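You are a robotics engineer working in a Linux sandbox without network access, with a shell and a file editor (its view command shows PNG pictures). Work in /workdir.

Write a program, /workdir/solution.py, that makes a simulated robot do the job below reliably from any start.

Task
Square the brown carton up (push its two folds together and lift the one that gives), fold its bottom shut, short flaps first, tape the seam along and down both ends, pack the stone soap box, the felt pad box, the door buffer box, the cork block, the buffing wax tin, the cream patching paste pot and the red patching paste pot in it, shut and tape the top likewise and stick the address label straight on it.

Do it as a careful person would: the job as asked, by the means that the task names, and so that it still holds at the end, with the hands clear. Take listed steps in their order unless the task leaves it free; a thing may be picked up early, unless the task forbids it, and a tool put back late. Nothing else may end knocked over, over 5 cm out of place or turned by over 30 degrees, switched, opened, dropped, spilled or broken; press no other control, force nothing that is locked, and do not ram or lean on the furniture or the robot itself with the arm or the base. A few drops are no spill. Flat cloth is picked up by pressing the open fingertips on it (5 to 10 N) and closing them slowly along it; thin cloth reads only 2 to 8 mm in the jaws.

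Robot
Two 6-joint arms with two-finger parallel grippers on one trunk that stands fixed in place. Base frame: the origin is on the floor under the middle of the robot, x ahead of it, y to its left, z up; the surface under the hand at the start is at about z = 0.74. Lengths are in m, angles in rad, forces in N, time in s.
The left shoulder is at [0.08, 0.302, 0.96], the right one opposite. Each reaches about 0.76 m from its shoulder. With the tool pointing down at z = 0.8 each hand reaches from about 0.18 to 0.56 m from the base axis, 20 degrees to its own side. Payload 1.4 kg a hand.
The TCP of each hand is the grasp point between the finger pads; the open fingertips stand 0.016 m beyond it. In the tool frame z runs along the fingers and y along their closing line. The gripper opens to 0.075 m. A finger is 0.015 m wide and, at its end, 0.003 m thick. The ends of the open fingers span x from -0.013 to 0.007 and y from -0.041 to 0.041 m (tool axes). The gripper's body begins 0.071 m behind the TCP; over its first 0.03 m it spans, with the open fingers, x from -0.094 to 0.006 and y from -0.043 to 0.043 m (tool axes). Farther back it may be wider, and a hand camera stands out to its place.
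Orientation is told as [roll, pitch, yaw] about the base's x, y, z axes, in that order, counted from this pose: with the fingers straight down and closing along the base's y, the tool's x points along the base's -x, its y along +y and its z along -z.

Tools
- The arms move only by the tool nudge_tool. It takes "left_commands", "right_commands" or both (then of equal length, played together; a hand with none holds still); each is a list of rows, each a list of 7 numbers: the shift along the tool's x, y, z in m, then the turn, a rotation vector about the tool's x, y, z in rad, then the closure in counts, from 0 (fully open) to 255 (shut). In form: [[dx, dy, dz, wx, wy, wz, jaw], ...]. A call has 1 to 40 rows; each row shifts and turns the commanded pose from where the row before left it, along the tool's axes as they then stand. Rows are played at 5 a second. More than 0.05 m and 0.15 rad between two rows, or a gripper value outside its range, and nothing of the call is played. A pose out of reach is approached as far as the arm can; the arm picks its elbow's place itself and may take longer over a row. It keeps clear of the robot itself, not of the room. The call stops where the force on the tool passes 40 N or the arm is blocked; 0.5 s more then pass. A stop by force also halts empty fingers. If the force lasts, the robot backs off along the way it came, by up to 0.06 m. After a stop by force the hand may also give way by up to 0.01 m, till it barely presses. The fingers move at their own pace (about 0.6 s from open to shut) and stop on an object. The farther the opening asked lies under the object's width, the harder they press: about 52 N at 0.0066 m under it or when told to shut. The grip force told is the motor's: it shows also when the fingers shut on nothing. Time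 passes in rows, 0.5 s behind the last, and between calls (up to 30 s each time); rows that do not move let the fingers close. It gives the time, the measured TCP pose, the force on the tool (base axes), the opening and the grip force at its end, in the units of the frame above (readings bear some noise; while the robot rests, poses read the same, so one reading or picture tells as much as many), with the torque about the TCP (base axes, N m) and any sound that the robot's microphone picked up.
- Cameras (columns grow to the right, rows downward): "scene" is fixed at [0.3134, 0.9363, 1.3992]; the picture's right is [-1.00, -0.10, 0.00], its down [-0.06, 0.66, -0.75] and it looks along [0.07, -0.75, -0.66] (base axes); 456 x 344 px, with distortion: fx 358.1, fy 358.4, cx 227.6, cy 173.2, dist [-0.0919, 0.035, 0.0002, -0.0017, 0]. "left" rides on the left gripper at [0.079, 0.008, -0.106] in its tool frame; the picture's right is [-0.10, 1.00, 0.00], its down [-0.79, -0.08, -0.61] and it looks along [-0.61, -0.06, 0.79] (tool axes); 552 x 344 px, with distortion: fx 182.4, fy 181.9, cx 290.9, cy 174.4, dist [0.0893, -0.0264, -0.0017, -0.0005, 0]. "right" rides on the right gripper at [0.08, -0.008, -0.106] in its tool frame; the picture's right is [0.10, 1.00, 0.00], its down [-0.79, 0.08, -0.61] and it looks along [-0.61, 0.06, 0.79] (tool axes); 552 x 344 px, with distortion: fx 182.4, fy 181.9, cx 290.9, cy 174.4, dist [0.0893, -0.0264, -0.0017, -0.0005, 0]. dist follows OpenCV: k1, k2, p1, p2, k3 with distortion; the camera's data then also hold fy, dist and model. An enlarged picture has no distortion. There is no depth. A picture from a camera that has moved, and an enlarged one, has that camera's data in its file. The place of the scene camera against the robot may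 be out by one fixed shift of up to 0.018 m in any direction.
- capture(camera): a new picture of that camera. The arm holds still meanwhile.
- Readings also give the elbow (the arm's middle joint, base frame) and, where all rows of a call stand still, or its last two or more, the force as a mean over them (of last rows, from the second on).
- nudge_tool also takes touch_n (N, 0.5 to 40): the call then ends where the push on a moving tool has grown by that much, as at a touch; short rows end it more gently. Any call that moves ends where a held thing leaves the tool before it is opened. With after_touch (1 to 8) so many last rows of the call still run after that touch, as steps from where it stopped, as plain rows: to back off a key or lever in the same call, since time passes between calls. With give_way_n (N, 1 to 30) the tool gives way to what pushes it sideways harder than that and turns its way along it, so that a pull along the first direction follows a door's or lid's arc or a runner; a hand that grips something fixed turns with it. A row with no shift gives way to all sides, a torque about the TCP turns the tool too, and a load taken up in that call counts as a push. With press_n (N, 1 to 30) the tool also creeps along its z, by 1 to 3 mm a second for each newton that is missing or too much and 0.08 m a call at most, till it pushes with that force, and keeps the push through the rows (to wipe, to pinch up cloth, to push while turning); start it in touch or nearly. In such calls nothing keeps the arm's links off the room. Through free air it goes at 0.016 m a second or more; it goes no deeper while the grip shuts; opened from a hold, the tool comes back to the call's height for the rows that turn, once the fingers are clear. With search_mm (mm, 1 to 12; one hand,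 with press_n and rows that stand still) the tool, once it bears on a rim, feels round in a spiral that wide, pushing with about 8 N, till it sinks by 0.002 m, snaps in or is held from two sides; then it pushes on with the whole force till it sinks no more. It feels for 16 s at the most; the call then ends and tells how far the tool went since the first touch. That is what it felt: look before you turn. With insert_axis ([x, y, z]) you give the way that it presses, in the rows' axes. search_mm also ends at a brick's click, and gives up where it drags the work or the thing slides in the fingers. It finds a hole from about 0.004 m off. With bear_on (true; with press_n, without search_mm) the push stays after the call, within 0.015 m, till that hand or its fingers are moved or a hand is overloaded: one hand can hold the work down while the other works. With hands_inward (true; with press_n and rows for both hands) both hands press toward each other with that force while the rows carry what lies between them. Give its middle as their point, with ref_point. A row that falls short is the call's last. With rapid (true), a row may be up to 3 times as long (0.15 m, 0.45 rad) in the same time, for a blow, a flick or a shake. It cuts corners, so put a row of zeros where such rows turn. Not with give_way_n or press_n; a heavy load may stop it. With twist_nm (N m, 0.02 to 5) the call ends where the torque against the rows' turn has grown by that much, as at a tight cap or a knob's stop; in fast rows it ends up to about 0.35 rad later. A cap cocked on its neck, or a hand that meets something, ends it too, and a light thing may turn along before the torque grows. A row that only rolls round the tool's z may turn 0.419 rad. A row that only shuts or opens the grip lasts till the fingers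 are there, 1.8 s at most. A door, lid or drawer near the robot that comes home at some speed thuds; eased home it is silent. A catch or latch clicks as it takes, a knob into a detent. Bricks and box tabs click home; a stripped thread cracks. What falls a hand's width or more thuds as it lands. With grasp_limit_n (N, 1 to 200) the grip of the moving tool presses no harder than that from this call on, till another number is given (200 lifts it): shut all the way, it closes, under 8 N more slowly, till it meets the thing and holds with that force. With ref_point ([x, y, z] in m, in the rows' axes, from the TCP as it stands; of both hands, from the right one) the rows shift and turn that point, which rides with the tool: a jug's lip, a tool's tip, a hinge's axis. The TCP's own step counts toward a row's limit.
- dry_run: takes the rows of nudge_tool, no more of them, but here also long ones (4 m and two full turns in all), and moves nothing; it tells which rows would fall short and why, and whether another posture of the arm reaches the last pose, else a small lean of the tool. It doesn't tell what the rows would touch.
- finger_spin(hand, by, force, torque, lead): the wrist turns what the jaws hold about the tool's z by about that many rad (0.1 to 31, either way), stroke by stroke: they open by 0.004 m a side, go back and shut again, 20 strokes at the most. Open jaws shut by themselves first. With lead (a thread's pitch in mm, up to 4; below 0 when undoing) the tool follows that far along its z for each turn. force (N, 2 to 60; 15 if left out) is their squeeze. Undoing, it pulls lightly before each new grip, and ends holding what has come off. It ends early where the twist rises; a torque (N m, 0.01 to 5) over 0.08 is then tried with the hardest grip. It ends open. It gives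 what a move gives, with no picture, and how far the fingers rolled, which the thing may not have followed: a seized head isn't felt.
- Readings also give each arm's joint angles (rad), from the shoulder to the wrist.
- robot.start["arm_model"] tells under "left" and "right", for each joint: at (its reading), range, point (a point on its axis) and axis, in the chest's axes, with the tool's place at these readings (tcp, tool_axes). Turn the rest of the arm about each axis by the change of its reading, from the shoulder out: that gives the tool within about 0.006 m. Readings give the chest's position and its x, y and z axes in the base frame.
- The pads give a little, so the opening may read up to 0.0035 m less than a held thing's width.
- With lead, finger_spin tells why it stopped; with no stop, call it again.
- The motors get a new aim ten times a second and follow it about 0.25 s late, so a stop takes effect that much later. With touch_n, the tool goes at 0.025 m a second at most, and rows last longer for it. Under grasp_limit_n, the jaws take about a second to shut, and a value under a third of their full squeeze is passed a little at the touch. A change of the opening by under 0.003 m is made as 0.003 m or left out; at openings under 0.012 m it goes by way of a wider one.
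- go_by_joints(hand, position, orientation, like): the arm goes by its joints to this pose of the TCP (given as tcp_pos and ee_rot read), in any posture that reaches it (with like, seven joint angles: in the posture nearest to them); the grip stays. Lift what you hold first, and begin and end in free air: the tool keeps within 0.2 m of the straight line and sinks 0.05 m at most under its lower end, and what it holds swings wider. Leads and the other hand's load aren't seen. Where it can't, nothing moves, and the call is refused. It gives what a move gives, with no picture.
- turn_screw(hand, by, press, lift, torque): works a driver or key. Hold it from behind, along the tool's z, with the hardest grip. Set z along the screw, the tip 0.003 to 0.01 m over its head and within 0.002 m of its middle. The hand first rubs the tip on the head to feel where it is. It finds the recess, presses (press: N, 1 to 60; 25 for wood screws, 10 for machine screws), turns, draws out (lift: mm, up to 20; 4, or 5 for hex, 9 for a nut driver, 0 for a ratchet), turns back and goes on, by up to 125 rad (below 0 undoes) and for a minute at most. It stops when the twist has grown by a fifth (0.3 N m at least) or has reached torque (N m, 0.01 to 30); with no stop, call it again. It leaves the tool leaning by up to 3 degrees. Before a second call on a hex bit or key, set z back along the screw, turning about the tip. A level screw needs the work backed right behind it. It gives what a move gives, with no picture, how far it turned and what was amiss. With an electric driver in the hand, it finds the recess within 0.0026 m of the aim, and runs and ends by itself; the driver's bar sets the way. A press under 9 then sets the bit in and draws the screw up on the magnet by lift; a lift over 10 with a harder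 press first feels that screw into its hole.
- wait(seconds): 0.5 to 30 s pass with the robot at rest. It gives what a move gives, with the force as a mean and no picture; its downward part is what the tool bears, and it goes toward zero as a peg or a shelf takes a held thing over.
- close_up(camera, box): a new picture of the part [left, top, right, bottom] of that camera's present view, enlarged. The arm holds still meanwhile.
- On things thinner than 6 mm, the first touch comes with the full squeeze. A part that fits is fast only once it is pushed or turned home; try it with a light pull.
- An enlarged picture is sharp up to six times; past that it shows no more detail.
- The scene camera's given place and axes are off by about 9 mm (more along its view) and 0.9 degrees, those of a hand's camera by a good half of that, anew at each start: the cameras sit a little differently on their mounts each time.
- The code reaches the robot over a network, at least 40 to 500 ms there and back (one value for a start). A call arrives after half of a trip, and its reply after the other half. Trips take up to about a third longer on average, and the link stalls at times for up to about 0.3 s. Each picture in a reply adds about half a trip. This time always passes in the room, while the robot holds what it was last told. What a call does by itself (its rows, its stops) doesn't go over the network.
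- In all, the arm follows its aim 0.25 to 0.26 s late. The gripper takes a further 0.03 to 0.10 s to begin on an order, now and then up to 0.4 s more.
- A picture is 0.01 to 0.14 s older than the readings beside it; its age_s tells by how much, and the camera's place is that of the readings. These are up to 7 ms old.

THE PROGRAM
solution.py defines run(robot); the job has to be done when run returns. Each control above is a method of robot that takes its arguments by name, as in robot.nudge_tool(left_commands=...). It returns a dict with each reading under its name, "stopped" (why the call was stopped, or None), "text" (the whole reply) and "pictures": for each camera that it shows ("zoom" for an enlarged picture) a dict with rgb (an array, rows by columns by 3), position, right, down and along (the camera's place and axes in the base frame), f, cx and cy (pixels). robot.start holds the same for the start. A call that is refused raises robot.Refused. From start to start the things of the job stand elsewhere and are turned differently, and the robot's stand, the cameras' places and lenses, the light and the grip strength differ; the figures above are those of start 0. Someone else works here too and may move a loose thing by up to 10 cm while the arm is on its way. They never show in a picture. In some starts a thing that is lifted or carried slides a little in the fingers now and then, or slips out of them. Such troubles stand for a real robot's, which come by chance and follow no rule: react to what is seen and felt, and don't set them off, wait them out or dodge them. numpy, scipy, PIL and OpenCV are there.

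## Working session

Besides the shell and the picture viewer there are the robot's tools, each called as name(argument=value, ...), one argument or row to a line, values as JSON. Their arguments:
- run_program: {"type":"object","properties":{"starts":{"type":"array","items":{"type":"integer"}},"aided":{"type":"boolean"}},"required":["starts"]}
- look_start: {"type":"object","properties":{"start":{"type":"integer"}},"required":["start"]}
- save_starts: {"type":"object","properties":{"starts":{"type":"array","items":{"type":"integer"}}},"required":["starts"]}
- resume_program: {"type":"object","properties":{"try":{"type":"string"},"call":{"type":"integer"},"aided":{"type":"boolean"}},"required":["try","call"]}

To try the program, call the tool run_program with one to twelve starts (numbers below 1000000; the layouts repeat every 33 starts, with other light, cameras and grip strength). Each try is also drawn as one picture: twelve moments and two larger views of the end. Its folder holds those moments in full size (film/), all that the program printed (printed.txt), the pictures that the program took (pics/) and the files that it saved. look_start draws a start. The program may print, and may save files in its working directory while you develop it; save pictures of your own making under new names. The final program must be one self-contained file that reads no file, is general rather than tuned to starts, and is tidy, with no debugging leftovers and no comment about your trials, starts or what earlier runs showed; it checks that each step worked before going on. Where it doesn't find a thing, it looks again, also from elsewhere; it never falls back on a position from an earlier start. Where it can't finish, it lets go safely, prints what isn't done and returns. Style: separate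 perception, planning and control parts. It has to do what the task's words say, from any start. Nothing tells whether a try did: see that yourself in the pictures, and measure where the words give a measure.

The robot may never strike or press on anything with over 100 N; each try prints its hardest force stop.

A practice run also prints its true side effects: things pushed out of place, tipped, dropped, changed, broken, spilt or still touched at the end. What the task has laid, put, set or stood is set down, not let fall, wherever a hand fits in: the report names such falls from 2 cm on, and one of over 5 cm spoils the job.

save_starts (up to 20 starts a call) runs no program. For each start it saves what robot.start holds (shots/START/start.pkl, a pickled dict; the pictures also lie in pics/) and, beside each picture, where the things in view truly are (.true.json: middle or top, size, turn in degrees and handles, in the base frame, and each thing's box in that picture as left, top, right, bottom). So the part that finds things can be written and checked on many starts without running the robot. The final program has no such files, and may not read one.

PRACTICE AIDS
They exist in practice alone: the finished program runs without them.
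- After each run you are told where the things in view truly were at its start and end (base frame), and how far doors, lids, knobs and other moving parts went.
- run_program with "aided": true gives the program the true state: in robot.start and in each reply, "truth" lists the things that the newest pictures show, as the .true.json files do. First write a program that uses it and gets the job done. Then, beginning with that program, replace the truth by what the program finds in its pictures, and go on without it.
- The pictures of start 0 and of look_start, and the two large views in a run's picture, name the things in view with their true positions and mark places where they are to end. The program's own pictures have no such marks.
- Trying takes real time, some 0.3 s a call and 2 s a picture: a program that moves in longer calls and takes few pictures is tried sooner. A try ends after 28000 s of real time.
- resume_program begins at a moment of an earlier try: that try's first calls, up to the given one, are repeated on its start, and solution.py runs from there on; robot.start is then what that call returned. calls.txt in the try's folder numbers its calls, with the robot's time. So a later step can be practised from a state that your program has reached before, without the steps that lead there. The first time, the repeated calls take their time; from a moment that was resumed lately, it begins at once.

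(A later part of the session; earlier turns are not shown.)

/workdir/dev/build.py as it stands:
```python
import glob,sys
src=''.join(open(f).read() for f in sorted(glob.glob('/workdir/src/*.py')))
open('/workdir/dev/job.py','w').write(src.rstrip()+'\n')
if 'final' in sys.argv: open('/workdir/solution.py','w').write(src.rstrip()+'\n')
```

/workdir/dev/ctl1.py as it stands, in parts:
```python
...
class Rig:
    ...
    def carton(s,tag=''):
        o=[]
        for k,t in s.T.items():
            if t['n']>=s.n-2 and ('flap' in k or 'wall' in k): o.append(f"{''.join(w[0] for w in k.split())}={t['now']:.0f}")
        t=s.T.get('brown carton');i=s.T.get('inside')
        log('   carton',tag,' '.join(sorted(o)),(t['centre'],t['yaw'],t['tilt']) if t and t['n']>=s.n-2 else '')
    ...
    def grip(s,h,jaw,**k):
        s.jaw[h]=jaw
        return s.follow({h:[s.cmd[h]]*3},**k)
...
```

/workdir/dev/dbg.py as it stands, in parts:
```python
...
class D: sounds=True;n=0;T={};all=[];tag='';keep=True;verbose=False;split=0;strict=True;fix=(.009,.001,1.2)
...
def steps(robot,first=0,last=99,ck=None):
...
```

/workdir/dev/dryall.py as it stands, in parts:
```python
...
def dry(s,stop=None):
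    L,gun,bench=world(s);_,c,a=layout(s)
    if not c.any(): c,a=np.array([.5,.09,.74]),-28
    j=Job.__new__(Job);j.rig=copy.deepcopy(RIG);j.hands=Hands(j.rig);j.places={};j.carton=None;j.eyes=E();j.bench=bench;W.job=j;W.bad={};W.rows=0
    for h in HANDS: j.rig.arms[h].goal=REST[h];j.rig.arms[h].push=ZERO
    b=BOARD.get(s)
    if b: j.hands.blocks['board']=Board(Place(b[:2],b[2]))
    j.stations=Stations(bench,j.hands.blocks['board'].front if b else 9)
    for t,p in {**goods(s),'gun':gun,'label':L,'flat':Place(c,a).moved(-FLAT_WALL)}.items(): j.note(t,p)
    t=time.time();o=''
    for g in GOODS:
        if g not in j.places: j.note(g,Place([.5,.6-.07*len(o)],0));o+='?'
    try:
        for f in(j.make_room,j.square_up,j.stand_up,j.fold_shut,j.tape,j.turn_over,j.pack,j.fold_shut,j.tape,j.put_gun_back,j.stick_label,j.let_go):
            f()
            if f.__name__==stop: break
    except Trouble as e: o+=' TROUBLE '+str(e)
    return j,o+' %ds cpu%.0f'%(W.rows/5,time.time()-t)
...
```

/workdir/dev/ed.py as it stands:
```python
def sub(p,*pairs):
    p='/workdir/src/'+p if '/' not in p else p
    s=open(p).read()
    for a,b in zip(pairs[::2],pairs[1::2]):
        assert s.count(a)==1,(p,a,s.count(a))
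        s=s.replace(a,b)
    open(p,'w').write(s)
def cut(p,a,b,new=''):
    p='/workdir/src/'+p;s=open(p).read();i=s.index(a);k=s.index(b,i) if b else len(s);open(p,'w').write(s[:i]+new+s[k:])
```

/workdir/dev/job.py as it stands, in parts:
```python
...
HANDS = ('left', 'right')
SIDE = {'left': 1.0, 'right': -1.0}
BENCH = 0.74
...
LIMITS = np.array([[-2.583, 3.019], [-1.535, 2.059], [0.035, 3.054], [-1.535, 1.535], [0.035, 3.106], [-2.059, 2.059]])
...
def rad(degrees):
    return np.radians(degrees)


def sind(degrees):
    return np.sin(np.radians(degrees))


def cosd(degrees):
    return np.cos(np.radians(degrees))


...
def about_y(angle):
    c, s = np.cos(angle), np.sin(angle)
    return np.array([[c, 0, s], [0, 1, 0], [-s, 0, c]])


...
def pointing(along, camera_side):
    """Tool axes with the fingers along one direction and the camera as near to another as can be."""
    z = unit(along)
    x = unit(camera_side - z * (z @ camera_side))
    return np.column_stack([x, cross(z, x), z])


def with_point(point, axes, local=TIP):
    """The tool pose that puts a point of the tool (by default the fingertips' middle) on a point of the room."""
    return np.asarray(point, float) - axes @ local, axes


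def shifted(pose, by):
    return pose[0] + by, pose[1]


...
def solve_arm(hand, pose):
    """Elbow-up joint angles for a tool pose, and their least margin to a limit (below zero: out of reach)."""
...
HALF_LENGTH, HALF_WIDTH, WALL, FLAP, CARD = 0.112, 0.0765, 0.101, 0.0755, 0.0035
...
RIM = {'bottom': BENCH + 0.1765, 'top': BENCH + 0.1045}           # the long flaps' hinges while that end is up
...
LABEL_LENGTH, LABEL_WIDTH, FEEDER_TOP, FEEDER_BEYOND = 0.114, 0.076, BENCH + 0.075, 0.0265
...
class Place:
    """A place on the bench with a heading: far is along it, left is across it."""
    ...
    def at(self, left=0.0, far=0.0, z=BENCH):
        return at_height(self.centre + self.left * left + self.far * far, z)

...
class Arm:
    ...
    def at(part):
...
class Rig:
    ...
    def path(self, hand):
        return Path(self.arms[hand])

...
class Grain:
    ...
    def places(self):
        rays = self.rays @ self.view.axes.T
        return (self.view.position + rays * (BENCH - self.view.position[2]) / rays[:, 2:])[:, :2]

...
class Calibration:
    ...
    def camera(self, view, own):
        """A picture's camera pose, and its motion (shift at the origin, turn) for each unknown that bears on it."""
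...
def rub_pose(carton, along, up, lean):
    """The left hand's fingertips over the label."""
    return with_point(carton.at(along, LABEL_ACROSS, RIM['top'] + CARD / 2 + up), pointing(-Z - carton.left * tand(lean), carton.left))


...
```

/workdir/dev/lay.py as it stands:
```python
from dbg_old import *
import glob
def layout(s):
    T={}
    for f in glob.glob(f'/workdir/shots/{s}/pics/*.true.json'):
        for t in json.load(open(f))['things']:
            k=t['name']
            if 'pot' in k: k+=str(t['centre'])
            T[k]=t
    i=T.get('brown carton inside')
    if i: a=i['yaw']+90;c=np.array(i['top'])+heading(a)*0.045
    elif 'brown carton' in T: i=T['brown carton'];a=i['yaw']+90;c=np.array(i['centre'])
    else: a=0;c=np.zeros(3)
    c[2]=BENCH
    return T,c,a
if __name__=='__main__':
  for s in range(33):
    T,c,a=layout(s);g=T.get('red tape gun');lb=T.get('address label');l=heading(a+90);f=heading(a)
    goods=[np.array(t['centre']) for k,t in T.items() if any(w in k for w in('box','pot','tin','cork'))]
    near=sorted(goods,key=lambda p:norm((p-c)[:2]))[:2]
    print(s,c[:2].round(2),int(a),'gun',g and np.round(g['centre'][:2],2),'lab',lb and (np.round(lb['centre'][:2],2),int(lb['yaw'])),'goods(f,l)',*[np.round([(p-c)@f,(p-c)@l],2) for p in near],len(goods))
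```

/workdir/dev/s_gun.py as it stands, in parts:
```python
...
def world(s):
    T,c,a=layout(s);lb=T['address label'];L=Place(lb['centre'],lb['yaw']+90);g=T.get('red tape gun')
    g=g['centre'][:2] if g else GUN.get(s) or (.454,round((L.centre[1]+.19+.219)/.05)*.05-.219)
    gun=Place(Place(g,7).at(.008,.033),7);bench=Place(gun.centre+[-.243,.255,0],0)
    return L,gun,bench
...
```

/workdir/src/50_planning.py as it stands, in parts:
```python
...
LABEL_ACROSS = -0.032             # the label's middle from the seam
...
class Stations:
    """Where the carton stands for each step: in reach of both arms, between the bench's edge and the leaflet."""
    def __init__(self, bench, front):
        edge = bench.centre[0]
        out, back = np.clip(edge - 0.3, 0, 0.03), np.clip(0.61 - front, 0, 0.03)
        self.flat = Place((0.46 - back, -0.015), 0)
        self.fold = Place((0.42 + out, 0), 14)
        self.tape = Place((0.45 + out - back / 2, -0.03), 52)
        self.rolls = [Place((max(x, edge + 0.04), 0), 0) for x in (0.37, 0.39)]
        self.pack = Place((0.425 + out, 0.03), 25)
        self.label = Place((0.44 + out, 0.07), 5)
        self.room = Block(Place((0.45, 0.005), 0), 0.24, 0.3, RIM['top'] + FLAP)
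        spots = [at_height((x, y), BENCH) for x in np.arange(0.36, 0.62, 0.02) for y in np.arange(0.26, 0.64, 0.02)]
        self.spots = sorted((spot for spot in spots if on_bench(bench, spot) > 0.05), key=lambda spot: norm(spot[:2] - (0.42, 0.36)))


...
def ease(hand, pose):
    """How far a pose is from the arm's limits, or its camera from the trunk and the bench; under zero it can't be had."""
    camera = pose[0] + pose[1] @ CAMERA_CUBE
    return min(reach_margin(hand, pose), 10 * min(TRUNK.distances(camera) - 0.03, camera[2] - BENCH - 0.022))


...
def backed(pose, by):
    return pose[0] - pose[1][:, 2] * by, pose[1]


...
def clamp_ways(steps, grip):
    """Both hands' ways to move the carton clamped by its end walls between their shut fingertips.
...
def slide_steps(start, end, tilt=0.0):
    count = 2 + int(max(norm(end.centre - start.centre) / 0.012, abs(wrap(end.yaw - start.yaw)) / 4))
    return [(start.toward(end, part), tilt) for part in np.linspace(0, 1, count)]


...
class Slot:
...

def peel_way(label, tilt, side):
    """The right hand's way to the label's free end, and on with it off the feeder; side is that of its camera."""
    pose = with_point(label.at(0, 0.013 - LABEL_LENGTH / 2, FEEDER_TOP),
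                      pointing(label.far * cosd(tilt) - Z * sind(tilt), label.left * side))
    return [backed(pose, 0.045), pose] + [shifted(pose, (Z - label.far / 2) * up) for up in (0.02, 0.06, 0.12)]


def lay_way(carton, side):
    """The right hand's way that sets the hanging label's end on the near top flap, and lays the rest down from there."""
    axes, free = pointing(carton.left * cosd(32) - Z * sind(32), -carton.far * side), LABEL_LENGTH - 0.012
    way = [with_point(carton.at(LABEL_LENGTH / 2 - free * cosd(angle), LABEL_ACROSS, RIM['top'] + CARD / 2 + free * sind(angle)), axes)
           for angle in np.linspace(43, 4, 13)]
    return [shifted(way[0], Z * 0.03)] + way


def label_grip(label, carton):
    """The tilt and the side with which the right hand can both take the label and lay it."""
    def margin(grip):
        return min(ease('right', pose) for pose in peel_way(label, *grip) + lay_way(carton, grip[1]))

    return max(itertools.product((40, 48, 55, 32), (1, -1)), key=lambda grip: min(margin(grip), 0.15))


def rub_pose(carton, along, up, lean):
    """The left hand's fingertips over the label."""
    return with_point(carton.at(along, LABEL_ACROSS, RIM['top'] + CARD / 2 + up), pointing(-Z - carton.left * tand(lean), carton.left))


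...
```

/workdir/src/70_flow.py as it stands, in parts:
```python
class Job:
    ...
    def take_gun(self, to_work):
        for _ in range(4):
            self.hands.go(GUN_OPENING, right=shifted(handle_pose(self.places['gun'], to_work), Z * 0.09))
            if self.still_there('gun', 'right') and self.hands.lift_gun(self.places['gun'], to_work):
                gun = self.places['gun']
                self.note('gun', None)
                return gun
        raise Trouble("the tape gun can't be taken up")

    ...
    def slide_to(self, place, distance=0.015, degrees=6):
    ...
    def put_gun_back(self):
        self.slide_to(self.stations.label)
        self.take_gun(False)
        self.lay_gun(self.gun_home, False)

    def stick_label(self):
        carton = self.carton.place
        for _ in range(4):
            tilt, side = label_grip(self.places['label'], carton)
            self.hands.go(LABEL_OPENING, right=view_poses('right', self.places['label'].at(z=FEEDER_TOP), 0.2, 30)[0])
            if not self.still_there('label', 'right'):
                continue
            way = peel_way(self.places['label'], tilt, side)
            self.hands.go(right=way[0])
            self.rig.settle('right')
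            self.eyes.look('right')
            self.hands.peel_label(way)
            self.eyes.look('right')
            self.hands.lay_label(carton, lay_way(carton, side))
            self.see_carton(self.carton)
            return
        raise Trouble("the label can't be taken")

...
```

```bash
cd /workdir/dev; cat > t.py <<'E'
from ed import *
sub('50_planning.py','''def peel_way(label, tilt, side):
    """The right hand's way to the label's free end, and on with it off the feeder; side is that of its camera."""
    pose = with_point(label.at(0, 0.013 - LABEL_LENGTH / 2, FEEDER_TOP),
                      pointing(label.far * cosd(tilt) - Z * sind(tilt), label.left * side))
''','''def peel_way(label, tilt, side, skew):
    """The right hand's way to the label's free end, and on with it off the feeder.

    side is that of the hand's camera, and skew is how far the fingers are turned in the plane of the pinched end."""
    pose = with_point(label.at(0, 0.013 - LABEL_LENGTH / 2, FEEDER_TOP),
                      pointing(label.far * cosd(tilt) - Z * sind(tilt), label.left * side) @ about_y(rad(skew)))
''','def lay_way(carton, side):','def lay_way(carton, side, skew):',
'axes, free = pointing(carton.left * cosd(32) - Z * sind(32), -carton.far * side), LABEL_LENGTH - 0.012',
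'axes, free = pointing(carton.left * cosd(32) - Z * sind(32), -carton.far * side) @ about_y(rad(skew)), LABEL_LENGTH - 0.012',
'"""The tilt and the side with which','"""The tilt, side and skew with which',
'lay_way(carton, grip[1]))','lay_way(carton, *grip[1:]))',
'''    return max(itertools.product((40, 48, 55, 32), (1, -1)), key=lambda grip: min(margin(grip), 0.15))
''','''    grips = [(tilt, side, skew) for side in (1, -1) for skew in (0, 15, -15, 30, -30) for tilt in (40, 48, 55, 32)]
    return max(grips, key=lambda grip: min(margin(grip), 0.12))
''')
sub('70_flow.py',"tilt, side = label_grip","tilt, side, skew = label_grip","peel_way(self.places['label'], tilt, side)","peel_way(self.places['label'], tilt, side, skew)","lay_way(carton, side)","lay_way(carton, side, skew)")
sub('./dryall.py',"if not c.any()","if not c[:2].any()")
E
python3 t.py; python3 build.py; cat > t.py <<'E'
from dryall import *
for s in range(33):
    L,gun,bench=world(s);st=Stations(bench,9)
    g=label_grip(L,st.label);print(s,g,'%.2f'%min(ease('right',p) for p in peel_way(L,*g)+lay_way(st.label,*g[1:])),end=' | ')
print()
for out in (.24,.31,.343):
  st=Stations(Place((out,0),0),9)
  for nm,a,b,end in (('f-t',st.fold,st.tape,'bottom'),('p-t',st.pack,st.tape,'top'),('t-l',st.tape,st.label,'top')):
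    w=clamp_ways(slide_steps(a,b),(0,RIM[end]-BENCH-.045))
    print(out,nm,[('%.2f'%min(ease(h,p) for p in w[h]),'%.2f'%ease(h,shifted(w[h][-1],b.left*SIDE[h]*.018))) for h in HANDS])
E
python3 t.py
```

```text
0 (40, 1, 0) 0.22 | 1 (40, 1, 0) 0.42 | 2 (40, 1, 0) 0.60 | 3 (40, 1, 0) 0.53 | 4 (40, 1, 0) 0.57 | 5 (40, 1, 0) 0.54 | 6 (40, 1, 0) 0.30 | 7 (40, 1, 0) 0.60 | 8 (40, 1, 0) 0.28 | 9 (40, 1, 0) 0.60 | 10 (40, -1, 30) -0.02 | 11 (48, 1, 0) 0.25 | 12 (40, 1, 0) 0.60 | 13 (40, 1, 0) 0.32 | 14 (40, 1, 0) 0.55 | 15 (40, 1, 0) 0.60 | 16 (40, 1, 0) 0.60 | 17 (40, 1, 0) 0.53 | 18 (40, 1, 0) 0.52 | 19 (40, 1, 0) 0.30 | 20 (40, 1, 0) 0.17 | 21 (48, 1, 0) 0.20 | 22 (40, -1, 30) 0.01 | 23 (40, 1, 0) 0.60 | 24 (40, 1, 0) 0.60 | 25 (40, 1, 0) 0.60 | 26 (40, 1, 0) 0.60 | 27 (40, 1, 0) 0.60 | 28 (40, 1, 0) 0.60 | 29 (40, 1, 0) 0.15 | 30 (40, 1, 0) 0.21 | 31 (40, 1, 0) 0.38 | 32 (40, 1, 0) 0.60 | 
0.24 f-t [('0.56', '0.55'), ('0.30', '0.16')]
0.24 p-t [('0.56', '0.50'), ('0.44', '0.29')]
0.24 t-l [('0.56', '1.05'), ('0.44', '1.13')]
0.31 f-t [('0.58', '0.57'), ('0.20', '0.06')]
0.31 p-t [('0.58', '0.57'), ('0.34', '0.19')]
0.31 t-l [('0.58', '1.08'), ('0.34', '1.11')]
0.343 f-t [('0.61', '0.61'), ('0.01', '-0.14')]
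0.343 p-t [('0.61', '0.61'), ('0.14', '-0.01')]
0.343 t-l [('0.61', '1.08'), ('0.22', '1.01')]
```

```bash
cd /workdir/dev; cat > t.py <<'E'
from ed import *
sub('50_planning.py','Place((0.45 + out - back / 2, -0.03), 52)','Place((0.445 + out / 3 - back / 3, -0.03), 52)')
E
python3 t.py; python3 build.py; cat > t.py <<'E'
from dryall import *
for s in (10,22):
    L,gun,bench=world(s);st=Stations(bench,9)
    for side in(1,-1):
      for skew in(-45,-30,-15,0,15,30,45):
        print(s,side,skew,'lay %.2f'%min(ease('right',p) for p in lay_way(st.label,side,skew)),[' '.join('%.2f'%ease('right',p) for p in peel_way(L,t,side,skew)[::2]) for t in(32,48,62)])
print(np.degrees(solve_arm('right',peel_way(L,48,1,0)[-1])[0]),np.degrees(LIMITS).T)
E
python3 t.py
```

```text
10 1 -45 lay 0.63 ['-0.79 -0.93 -0.74', '-1.04 -0.94 -1.08', '-0.81 -0.74 -0.85']
10 1 -30 lay 0.91 ['-0.82 -0.63 -0.89', '-0.65 -0.54 -0.71', '-0.51 -0.44 -0.56']
10 1 -15 lay 0.76 ['-0.30 -0.18 -0.36', '-0.30 -0.23 -0.36', '-0.25 -0.21 -0.31']
10 1 0 lay 0.59 ['0.02 0.07 -0.04', '-0.05 -0.01 -0.11', '-0.04 -0.03 -0.11']
10 1 15 lay -0.09 ['0.20 0.21 0.15', '0.14 0.13 0.07', '0.12 0.10 0.04']
10 1 30 lay -0.82 ['0.32 0.29 0.25', '0.27 0.23 0.18', '0.25 0.19 0.15']
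10 1 45 lay -1.39 ['0.35 0.34 0.32', '0.36 0.28 0.25', '0.35 0.25 0.21']
10 -1 -45 lay -0.89 ['0.29 0.39 0.34', '0.48 0.56 0.56', '0.71 0.76 0.78']
10 -1 -30 lay -0.86 ['0.33 0.47 0.44', '0.55 0.65 0.68', '0.81 0.87 0.92']
10 -1 -15 lay -0.93 ['0.50 0.61 0.61', '0.72 0.80 0.86', '0.99 1.03 0.98']
10 -1 0 lay -0.48 ['0.76 0.81 0.73', '0.99 1.02 0.97', '1.02 1.08 0.73']
10 -1 15 lay -0.18 ['0.55 0.59 0.54', '0.80 0.81 0.69', '0.67 0.76 0.43']
10 -1 30 lay -0.02 ['0.44 0.44 0.41', '0.44 0.58 0.24', '0.19 0.34 0.06']
10 -1 45 lay 0.07 ['-0.38 -0.06 -0.31', '-0.35 -0.15 -0.32', '-0.38 -0.33 -0.51']
22 1 -45 lay 0.56 ['-0.43 -0.52 -0.36', '-0.82 -0.90 -0.74', '-1.04 -0.98 -1.04']
22 1 -30 lay 0.78 ['-0.69 -0.89 -0.57', '-1.06 -0.93 -0.97', '-0.79 -0.70 -0.91']
22 1 -15 lay 0.78 ['-1.02 -0.72 -0.93', '-0.70 -0.55 -0.88', '-0.49 -0.41 -0.64']
22 1 0 lay 0.60 ['-0.42 -0.20 -0.66', '-0.29 -0.20 -0.49', '-0.18 -0.14 -0.35']
22 1 15 lay 0.20 ['-0.22 -0.18 -0.11', '-0.01 0.02 -0.11', '0.12 0.09 -0.06']
22 1 30 lay -0.53 ['-1.01 -0.41 -0.01', '-0.07 -0.03 0.17', '0.17 0.17 0.21']
22 1 45 lay -1.12 ['-0.10 -0.23 -0.07', '0.05 0.05 0.10', '0.24 0.19 0.26']
22 -1 -45 lay -0.88 ['-1.68 -0.54 0.01', '-0.10 -0.05 0.20', '0.16 0.15 0.37']
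22 -1 -30 lay -0.91 ['-0.22 -0.12 0.13', '0.00 0.06 0.33', '0.25 0.26 0.50']
22 -1 -15 lay -0.87 ['-0.02 0.08 0.33', '0.20 0.25 0.50', '0.42 0.43 0.66']
22 -1 0 lay -0.43 ['0.07 0.29 0.52', '0.37 0.49 0.71', '0.66 0.64 0.63']
22 -1 15 lay -0.14 ['0.27 0.41 0.51', '0.62 0.66 0.48', '0.78 0.88 0.41']
22 -1 30 lay 0.01 ['0.49 0.48 0.14', '0.52 0.66 0.19', '0.45 0.58 0.16']
22 -1 45 lay 0.09 ['0.03 0.18 -0.16', '0.11 0.25 -0.09', '0.09 0.23 -0.09']
[ 25.2698 -37.6601 148.2358  47.3766 126.6999 145.8756] [[-147.995   -87.949     2.0054  -87.949     2.0054 -117.972 ]
 [ 172.976   117.972   174.9813   87.949   177.9607  117.972 ]]
```

```bash
cd /workdir/dev; cat > t.py <<'E'
from dryall import *
st=Stations(Place((.24,0),0),9)
for x,y in((.44,.07),(.44,.02),(.42,.05),(.47,.07)):
  for yaw in(-15,5,20,35):
    P=Place((x,y),yaw);w=clamp_ways(slide_steps(st.tape,P),(0,RIM['top']-BENCH-.045))
    print(x,y,yaw,'lay',' '.join('%.2f'%min(ease('right',p) for p in lay_way(P,1,k)) for k in(0,10,20,30)),'rub %.2f'%min(ease('left',rub_pose(P,a,u,l)) for a,u,l in((.11,.08,20),(.045,0,20),(-.048,0,20),(-.052,0,55),(.052,0,55))),'clamp',['%.2f'%min(ease(h,p) for p in w[h]) for h in HANDS])
E
python3 t.py
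```

```text
0.44 0.07 -15 lay 0.86 0.69 0.55 0.45 rub 0.23 clamp ['0.55', '0.49']
0.44 0.07 5 lay 0.60 0.45 -0.14 -0.53 rub 0.45 clamp ['0.55', '0.49']
0.44 0.07 20 lay 0.24 -0.26 -0.71 -1.09 rub 0.58 clamp ['0.55', '0.32']
0.44 0.07 35 lay -0.46 -0.88 -1.23 -1.52 rub 0.51 clamp ['0.55', '0.13']
0.44 0.02 -15 lay 0.77 0.62 0.51 0.43 rub 0.24 clamp ['0.55', '0.49']
0.44 0.02 5 lay 0.56 0.44 -0.18 -0.54 rub 0.48 clamp ['0.55', '0.49']
0.44 0.02 20 lay 0.23 -0.37 -0.58 -0.91 rub 0.57 clamp ['0.55', '0.34']
0.44 0.02 35 lay -0.45 -0.72 -1.04 -1.30 rub 0.50 clamp ['0.55', '0.21']
0.42 0.05 -15 lay 0.84 0.67 0.54 0.44 rub 0.28 clamp ['0.55', '0.31']
0.42 0.05 5 lay 0.59 0.52 0.09 -0.45 rub 0.49 clamp ['0.55', '0.49']
0.42 0.05 20 lay 0.42 -0.28 -0.51 -0.83 rub 0.60 clamp ['0.55', '0.39']
0.42 0.05 35 lay -0.36 -0.63 -0.97 -1.25 rub 0.46 clamp ['0.49', '0.31']
0.47 0.07 -15 lay 0.83 0.67 0.54 0.15 rub 0.15 clamp ['0.55', '0.49']
0.47 0.07 5 lay 0.59 0.16 -0.34 -0.82 rub 0.40 clamp ['0.55', '0.43']
0.47 0.07 20 lay -0.05 -0.55 -0.99 -1.36 rub 0.55 clamp ['0.55', '0.24']
0.47 0.07 35 lay -0.75 -1.16 -1.50 -1.78 rub 0.55 clamp ['0.55', '0.03']
```

```bash
cd /workdir/dev; cat > t.py <<'E'
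from ed import *
cut('50_planning.py','def peel_way(','def rub_pose','''def peel_way(label, tilt, skew):
    """The right hand's way to the label's free end, and on with it off the feeder.

    skew is how far the fingers are turned in the plane of the pinched end."""
    pose = with_point(label.at(0, 0.013 - LABEL_LENGTH / 2, FEEDER_TOP),
                      pointing(label.far * cosd(tilt) - Z * sind(tilt), label.left) @ about_y(rad(skew)))
    return [backed(pose, 0.045), pose] + [shifted(pose, (Z - label.far / 2) * up) for up in (0.02, 0.06, 0.12)]


def lay_way(carton, skew):
    """The right hand's way that sets the hanging label's end on the near top flap, and lays the rest down from there."""
    axes, free = pointing(carton.left * cosd(32) - Z * sind(32), -carton.far) @ about_y(rad(skew)), LABEL_LENGTH - 0.012
    way = [with_point(carton.at(LABEL_LENGTH / 2 - free * cosd(angle), LABEL_ACROSS, RIM['top'] + CARD / 2 + free * sind(angle)), axes)
           for angle in np.linspace(43, 4, 13)]
    return [shifted(way[0], Z * 0.03)] + way


def label_plan(label, cartons):
    """Which of these places of the carton, and which tilt and skew, let the right hand both take the label and lay it."""
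    def margin(carton, tilt, skew):
        return min(ease('right', pose) for pose in peel_way(label, tilt, skew) + lay_way(carton, skew))

    plans = [(carton, tilt, skew) for skew in (0, 15, -15, 30, -30) for carton in cartons for tilt in (40, 48, 55, 32, 62)]
    return max(plans, key=lambda plan: min(margin(*plan), 0.1))


''')
sub('50_planning.py',"self.label = Place((0.44 + out, 0.07), 5)","self.labels = [Place((0.44 + out / 3, 0.07), yaw) for yaw in (5, -15)]")
sub('70_flow.py',"""        self.slide_to(self.stations.label)
""","""        self.slide_to(label_plan(self.places['label'], self.stations.labels)[0])
""","""        carton = self.carton.place
        for _ in range(4):
            tilt, side, skew = label_grip(self.places['label'], carton)
""","""        for _ in range(4):
            self.slide_to(label_plan(self.places['label'], self.stations.labels)[0])
            carton, tilt, skew = label_plan(self.places['label'], [self.carton.place])
""","tilt, side, skew)","tilt, skew)","lay_way(carton, side, skew)","lay_way(carton, skew)")
E
python3 t.py; python3 build.py; python3 dryall.py 0 2 22 10 6
cat > ../solution.py <<'E'
import sys; sys.path.insert(0,'/workdir/dev')
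from dbg import *
def run(robot):
    D.verbose=('clamp',)
    steps(robot,0,4)
E
python3 -c "
import sys;sys.path.insert(0,'/workdir');import solution"
```

```text
0  763s cpu4 (305,-390,70.0) {'lay_label:1975 hands': 0.009, 'lay_label:1978 hands': -0.013, 'lay_label:1979 hands': -0.005}
2  757s cpu4 (380,-390,60.0) {}
22  751s cpu4 (515,-465,50.0) {'lay_label:1978 hands': -0.022}
10  751s cpu4 (410,-540,40.0) {'clamp:1793 hit carton': -0.002, 'lay_label:1979 reach': -0.026, 'lay_label:1979 hands': -0.01}
6  775s cpu4 (275,-390,60.0) {}
```

```bash
cd /workdir; sed -i 's/steps(robot,0,4)/steps(robot,0,4)/' solution.py
```

```text
(no output)
```

run_program(
  starts=[33,39,43,36],
  aided=true,
)

```text
start 33: the program ran to its end; ended at 326 s after 175 calls; force stops 0; side effects: none; picture: runs/084_start33/film.png
truly, at the start (base frame, m): brown carton middle [0.524, 0.149, 0.742], turned -98.0 degrees; stone soap box middle [0.393, 0.456, 0.754], turned 95.0 degrees; brown carton inside top [0.479, 0.155, 0.818], turned -98.0 degrees; felt pad box middle [0.63, 0.489, 0.756], turned 123.0 degrees; door buffer box middle [0.712, 0.297, 0.752], turned -74.0 degrees; cork block middle [0.512, 0.465, 0.753], turned -77.0 degrees; buffing wax tin middle [0.443, 0.357, 0.755], turned -114.0 degrees; patching paste pot middle [0.518, 0.586, 0.76], turned 57.0 degrees; patching paste pot middle [0.315, 0.327, 0.76], turned 96.0 degrees; address label middle [0.481, -0.379, 0.815], turned -108.0 degrees; brown carton back bottom flap middle [0.415, 0.013, 0.751], turned to 0.0 degrees (shut 90.0, open 0.0); brown carton right bottom flap middle [0.414, -0.023, 0.744], turned to -0.0 degrees (shut 90.0, open 0.0); brown carton back wall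 middle [0.503, 0.001, 0.751], turned to 178.0 degrees (shut 90.0, open 0.0); brown carton front bottom flap middle [0.436, 0.161, 0.742], turned to 0.0 degrees (shut 90.0, open 0.0); brown carton left bottom flap middle [0.444, 0.195, 0.748], turned to 0.0 degrees (shut 90.0, open 0.0); red tape gun middle [0.454, -0.219, 0.769], turned 7.0 degrees
truly, at the end (base frame, m): brown carton middle [0.487, 0.038, 0.742], turned -69.0 degrees; stone soap box middle [0.393, 0.456, 0.754], turned 95.0 degrees; brown carton inside top [0.445, 0.022, 0.818], turned -69.0 degrees; felt pad box middle [0.63, 0.489, 0.756], turned 123.0 degrees; door buffer box middle [0.712, 0.297, 0.752], turned -74.0 degrees; cork block middle [0.512, 0.465, 0.753], turned -77.0 degrees; buffing wax tin middle [0.443, 0.357, 0.755], turned -114.0 degrees; patching paste pot middle [0.518, 0.586, 0.76], turned 57.0 degrees; patching paste pot middle [0.315, 0.327, 0.76], turned 96.0 degrees; address label middle [0.481, -0.379, 0.815], turned -108.0 degrees; brown carton back bottom flap middle [0.413, -0.017, 0.893], turned to 0.3 degrees (shut 90.0, open 0.0); brown carton back wall middle [0.496, 0.015, 0.893], turned to 99.6 degrees (shut 90.0, open 0.0); brown carton back top flap middle [0.578, 0.047, 0.893], turned to 0.1 degrees (shut 90.0, open 0.0); brown carton right bottom flap middle [0.452, -0.108, 0.817], turned to -0.0 degrees (shut 90.0, open 0.0); brown carton right wall middle [0.531, -0.078, 0.817], turned to 80.4 degrees (shut 90.0, open 0.0); brown carton right top flap middle [0.611, -0.047, 0.817], turned to 0.1 degrees (shut 90.0, open 0.0)
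truly, parts that move: brown carton back bottom flap turns from 90 (shut) to 0 (open) degrees: 0 at the start, 0 to 0.3 on the way, 0.3 at the end; brown carton right bottom flap turns from 90 (shut) to 0 (open) degrees: -0 at the start, -0 to -0 on the way, -0 at the end; brown carton back wall turns from 90 (shut) to 0 (open) degrees: 178 at the start, 45 to 178 on the way, 99.6 at the end; brown carton front bottom flap turns from 90 (shut) to 0 (open) degrees: 0 at the start, 0 to 0.1 on the way, 0 at the end; brown carton left bottom flap turns from 90 (shut) to 0 (open) degrees: 0 at the start, 0 to 0.1 on the way, 0.1 at the end; brown carton left wall turns from 90 (shut) to 0 (open) degrees: 2 at the start, 2 to 135 on the way, 80.4 at the end; brown carton left top flap turns from 90 (shut) to 0 (open) degrees: 0 at the start, 0 to 0 on the way, 0 at the end; brown carton front top flap turns from 90 (shut) to 0 (open) degrees: 0 at the start, 0 to 0.2 on the way, 0.2 at the end

start 39: the program ran to its end; ended at 359 s after 184 calls; force stops 0; side effects: none; picture: runs/084_start39/film.png
truly, at the start (base frame, m): brown carton middle [0.331, 0.056, 0.742], turned -57.0 degrees; stone soap box middle [0.312, 0.43, 0.754], turned 107.0 degrees; brown carton inside top [0.293, 0.032, 0.818], turned -57.0 degrees; felt pad box middle [0.412, 0.409, 0.756], turned -106.0 degrees; door buffer box middle [0.412, 0.315, 0.752], turned 50.0 degrees; cork block middle [0.517, 0.189, 0.753], turned -63.0 degrees; buffing wax tin middle [0.515, 0.356, 0.755], turned 43.0 degrees; patching paste pot middle [0.301, 0.253, 0.76], turned 67.0 degrees; patching paste pot middle [0.638, 0.226, 0.76], turned -108.0 degrees; address label middle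 [0.404, -0.479, 0.815], turned -101.0 degrees; brown carton left bottom flap middle [0.24, 0.04, 0.748], turned to 0.0 degrees (shut 90.0, open 0.0); brown carton front bottom flap middle [0.256, 0.008, 0.742], turned to 0.0 degrees (shut 90.0, open 0.0); brown carton left wall middle [0.312, 0.085, 0.748], turned to 2.0 degrees (shut 90.0, open 0.0); brown carton back bottom flap middle [0.337, -0.118, 0.751], turned to 0.0 degrees (shut 90.0, open 0.0); brown carton left top flap middle [0.383, 0.131, 0.748], turned to 0.0 degrees (shut 90.0, open 0.0); brown carton back wall middle [0.412, -0.07, 0.751], turned to 178.0 degrees (shut 90.0, open 0.0)
truly, at the end (base frame, m): brown carton middle [0.479, 0.044, 0.742], turned -72.0 degrees; stone soap box middle [0.312, 0.43, 0.754], turned 107.0 degrees; brown carton inside top [0.437, 0.03, 0.818], turned -72.0 degrees; felt pad box middle [0.412, 0.409, 0.756], turned -106.0 degrees; door buffer box middle [0.412, 0.315, 0.752], turned 50.0 degrees; cork block middle [0.503, 0.436, 0.753], turned -72.0 degrees; buffing wax tin middle [0.515, 0.356, 0.755], turned 43.0 degrees; patching paste pot middle [0.423, 0.496, 0.76], turned 107.0 degrees; patching paste pot middle [0.584, 0.337, 0.76], turned -96.0 degrees; address label middle [0.404, -0.479, 0.815], turned -101.0 degrees; brown carton back bottom flap middle [0.404, -0.011, 0.893], turned to 0.1 degrees (shut 90.0, open 0.0); brown carton back wall middle [0.488, 0.017, 0.893], turned to 101.1 degrees (shut 90.0, open 0.0); brown carton right bottom flap middle [0.438, -0.102, 0.817], turned to 0.1 degrees (shut 90.0, open 0.0); brown carton back top flap middle [0.572, 0.045, 0.893], turned to 0.2 degrees (shut 90.0, open 0.0); brown carton right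 wall middle [0.519, -0.075, 0.817], turned to 78.9 degrees (shut 90.0, open 0.0); brown carton right top flap middle [0.599, -0.049, 0.817], turned to -0.0 degrees (shut 90.0, open 0.0)
truly, parts that move: brown carton left bottom flap turns from 90 (shut) to 0 (open) degrees: 0 at the start, 0 to 0 on the way, 0 at the end; brown carton front bottom flap turns from 90 (shut) to 0 (open) degrees: 0 at the start, 0 to 0 on the way, 0 at the end; brown carton left wall turns from 90 (shut) to 0 (open) degrees: 2 at the start, 2 to 135 on the way, 78.9 at the end; brown carton back bottom flap turns from 90 (shut) to 0 (open) degrees: 0 at the start, 0 to 0.1 on the way, 0.1 at the end; brown carton left top flap turns from 90 (shut) to 0 (open) degrees: 0 at the start, 0 to 0 on the way, 0 at the end; brown carton back wall turns from 90 (shut) to 0 (open) degrees: 178 at the start, 45 to 178 on the way, 101.1 at the end; brown carton front top flap turns from 90 (shut) to 0 (open) degrees: 0 at the start, 0 to 0.1 on the way, 0 at the end; brown carton right bottom flap turns from 90 (shut) to 0 (open) degrees: -0 at the start, -0 to 0.1 on the way, 0.1 at the end

start 43: the program ran to its end; ended at 276 s after 138 calls; force stops 0; side effects: none; picture: runs/084_start43/film.png
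truly, at the start (base frame, m): brown carton middle [0.447, 0.146, 0.742], turned -86.0 degrees; stone soap box middle [0.539, 0.503, 0.754], turned 157.0 degrees; brown carton inside top [0.403, 0.143, 0.818], turned -86.0 degrees; felt pad box middle [0.513, 0.591, 0.756], turned -93.0 degrees; door buffer box middle [0.496, 0.377, 0.752], turned 171.0 degrees; cork block middle [0.696, 0.24, 0.753], turned 18.0 degrees; buffing wax tin middle [0.405, 0.355, 0.755], turned 99.0 degrees; patching paste pot middle [0.569, 0.398, 0.76], turned 101.0 degrees; patching paste pot middle [0.402, 0.431, 0.76], turned 163.0 degrees; address label middle [0.541, -0.383, 0.815], turned -128.0 degrees; brown carton back bottom flap middle [0.37, -0.01, 0.751], turned to 0.0 degrees (shut 90.0, open 0.0); brown carton front bottom flap middle [0.359, 0.139, 0.742], turned to 0.0 degrees (shut 90.0, open 0.0); brown carton left bottom flap middle [0.36, 0.175, 0.748], turned to 0.0 degrees (shut 90.0, open 0.0); brown carton back wall middle [0.459, -0.003, 0.751], turned to 178.0 degrees (shut 90.0, open 0.0); brown carton left wall middle [0.445, 0.181, 0.748], turned to 2.0 degrees (shut 90.0, open 0.0); brown carton back top flap middle [0.547, 0.003, 0.751], turned to 0.0 degrees (shut 90.0, open 0.0)
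truly, at the end (base frame, m): brown carton middle [0.524, 0.019, 0.742], turned -71.0 degrees; stone soap box middle [0.539, 0.503, 0.754], turned 157.0 degrees; brown carton inside top [0.482, 0.004, 0.818], turned -71.0 degrees; felt pad box middle [0.513, 0.591, 0.756], turned -93.0 degrees; door buffer box middle [0.496, 0.377, 0.752], turned 171.0 degrees; cork block middle [0.563, 0.318, 0.753], turned 57.0 degrees; buffing wax tin middle [0.405, 0.355, 0.755], turned 99.0 degrees; patching paste pot middle [0.569, 0.398, 0.76], turned 101.0 degrees; patching paste pot middle [0.402, 0.431, 0.76], turned 163.0 degrees; address label middle [0.541, -0.383, 0.815], turned -128.0 degrees; brown carton back bottom flap middle [0.449, -0.038, 0.893], turned to 0.1 degrees (shut 90.0, open 0.0); brown carton back wall middle [0.533, -0.008, 0.893], turned to 101.2 degrees (shut 90.0, open 0.0); brown carton back top flap middle [0.617, 0.021, 0.893], turned to 0.0 degrees (shut 90.0, open 0.0); brown carton left bottom flap middle [0.411, 0.083, 0.818], turned to -0.0 degrees (shut 90.0, open 0.0); brown carton left wall middle [0.491, 0.111, 0.818], turned to 78.8 degrees (shut 90.0, open 0.0); brown carton right bottom flap middle [0.485, -0.128, 0.817], turned to -0.0 degrees (shut 90.0, open 0.0)
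truly, parts that move: brown carton back bottom flap turns from 90 (shut) to 0 (open) degrees: 0 at the start, 0 to 0.1 on the way, 0.1 at the end; brown carton front bottom flap turns from 90 (shut) to 0 (open) degrees: 0 at the start, 0 to 0 on the way, 0 at the end; brown carton left bottom flap turns from 90 (shut) to 0 (open) degrees: 0 at the start, 0 to 0 on the way, -0 at the end; brown carton back wall turns from 90 (shut) to 0 (open) degrees: 178 at the start, 45 to 178 on the way, 101.2 at the end; brown carton left wall turns from 90 (shut) to 0 (open) degrees: 2 at the start, 2 to 135 on the way, 78.8 at the end; brown carton back top flap turns from 90 (shut) to 0 (open) degrees: 0 at the start, 0 to 0 on the way, 0 at the end; brown carton left top flap turns from 90 (shut) to 0 (open) degrees: 0 at the start, 0 to 0 on the way, -0 at the end; brown carton front top flap turns from 90 (shut) to 0 (open) degrees: 0 at the start, 0 to 0 on the way, 0 at the end

start 36: the program ran to its end; ended at 385 s after 170 calls; force stops 0; side effects: none; picture: runs/084_start36/film.png
truly, at the start (base frame, m): brown carton middle [0.366, -0.023, 0.742], turned -64.0 degrees; stone soap box middle [0.336, 0.382, 0.754], turned 160.0 degrees; brown carton inside top [0.326, -0.043, 0.818], turned -64.0 degrees; felt pad box middle [0.44, 0.338, 0.756], turned 36.0 degrees; door buffer box middle [0.603, 0.363, 0.752], turned 137.0 degrees; cork block middle [0.592, 0.051, 0.753], turned -148.0 degrees; buffing wax tin middle [0.323, 0.241, 0.755], turned -105.0 degrees; patching paste pot middle [0.429, 0.233, 0.76], turned -111.0 degrees; patching paste pot middle [0.637, 0.186, 0.76], turned -72.0 degrees; address label middle [0.395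, -0.518, 0.815], turned -96.0 degrees; brown carton front bottom flap middle [0.286, -0.062, 0.742], turned to 0.0 degrees (shut 90.0, open 0.0); brown carton left bottom flap middle [0.274, -0.029, 0.748], turned to 0.0 degrees (shut 90.0, open 0.0); brown carton left wall middle [0.35, 0.008, 0.748], turned to 2.0 degrees (shut 90.0, open 0.0); brown carton back bottom flap middle [0.352, -0.197, 0.751], turned to 0.0 degrees (shut 90.0, open 0.0); brown carton back wall middle [0.432, -0.157, 0.751], turned to 178.0 degrees (shut 90.0, open 0.0); brown carton right bottom flap middle [0.371, -0.227, 0.744], turned to -0.0 degrees (shut 90.0, open 0.0)
truly, at the end (base frame, m): brown carton middle [0.466, 0.052, 0.742], turned -69.0 degrees; stone soap box middle [0.336, 0.381, 0.754], turned 159.0 degrees; brown carton inside top [0.425, 0.036, 0.818], turned -69.0 degrees; felt pad box middle [0.44, 0.338, 0.756], turned 36.0 degrees; door buffer box middle [0.603, 0.363, 0.752], turned 137.0 degrees; cork block middle [0.404, 0.424, 0.753], turned -140.0 degrees; buffing wax tin middle [0.509, 0.388, 0.755], turned -82.0 degrees; patching paste pot middle [0.467, 0.466, 0.76], turned -79.0 degrees; patching paste pot middle [0.344, 0.483, 0.76], turned -28.0 degrees; address label middle [0.395, -0.518, 0.815], turned -96.0 degrees; brown carton back bottom flap middle [0.395, -0.01, 0.892], turned to 0.1 degrees (shut 90.0, open 0.0); brown carton back wall middle [0.478, 0.022, 0.892], turned to 102.5 degrees (shut 90.0, open 0.0); brown carton right bottom flap middle [0.433, -0.098, 0.816], turned to -0.0 degrees (shut 90.0, open 0.0); brown carton right wall middle [0.512, -0.067, 0.817], turned to 77.5 degrees (shut 90.0, open 0.0); brown carton back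 top flap middle [0.561, 0.054, 0.892], turned to 0.1 degrees (shut 90.0, open 0.0); brown carton right top flap middle [0.591, -0.037, 0.816], turned to -0.0 degrees (shut 90.0, open 0.0)
truly, parts that move: brown carton front bottom flap turns from 90 (shut) to 0 (open) degrees: 0 at the start, 0 to 0 on the way, 0 at the end; brown carton left bottom flap turns from 90 (shut) to 0 (open) degrees: 0 at the start, 0 to 0 on the way, 0 at the end; brown carton left wall turns from 90 (shut) to 0 (open) degrees: 2 at the start, 2 to 135 on the way, 77.5 at the end; brown carton back bottom flap turns from 90 (shut) to 0 (open) degrees: 0 at the start, 0 to 0.1 on the way, 0.1 at the end; brown carton back wall turns from 90 (shut) to 0 (open) degrees: 178 at the start, 45 to 178 on the way, 102.5 at the end; brown carton right bottom flap turns from 90 (shut) to 0 (open) degrees: -0 at the start, -0 to -0 on the way, -0 at the end; brown carton back top flap turns from 90 (shut) to 0 (open) degrees: 0 at the start, 0 to 0.1 on the way, 0.1 at the end; brown carton left top flap turns from 90 (shut) to 0 (open) degrees: 0 at the start, 0 to 0 on the way, -0 at the end
```

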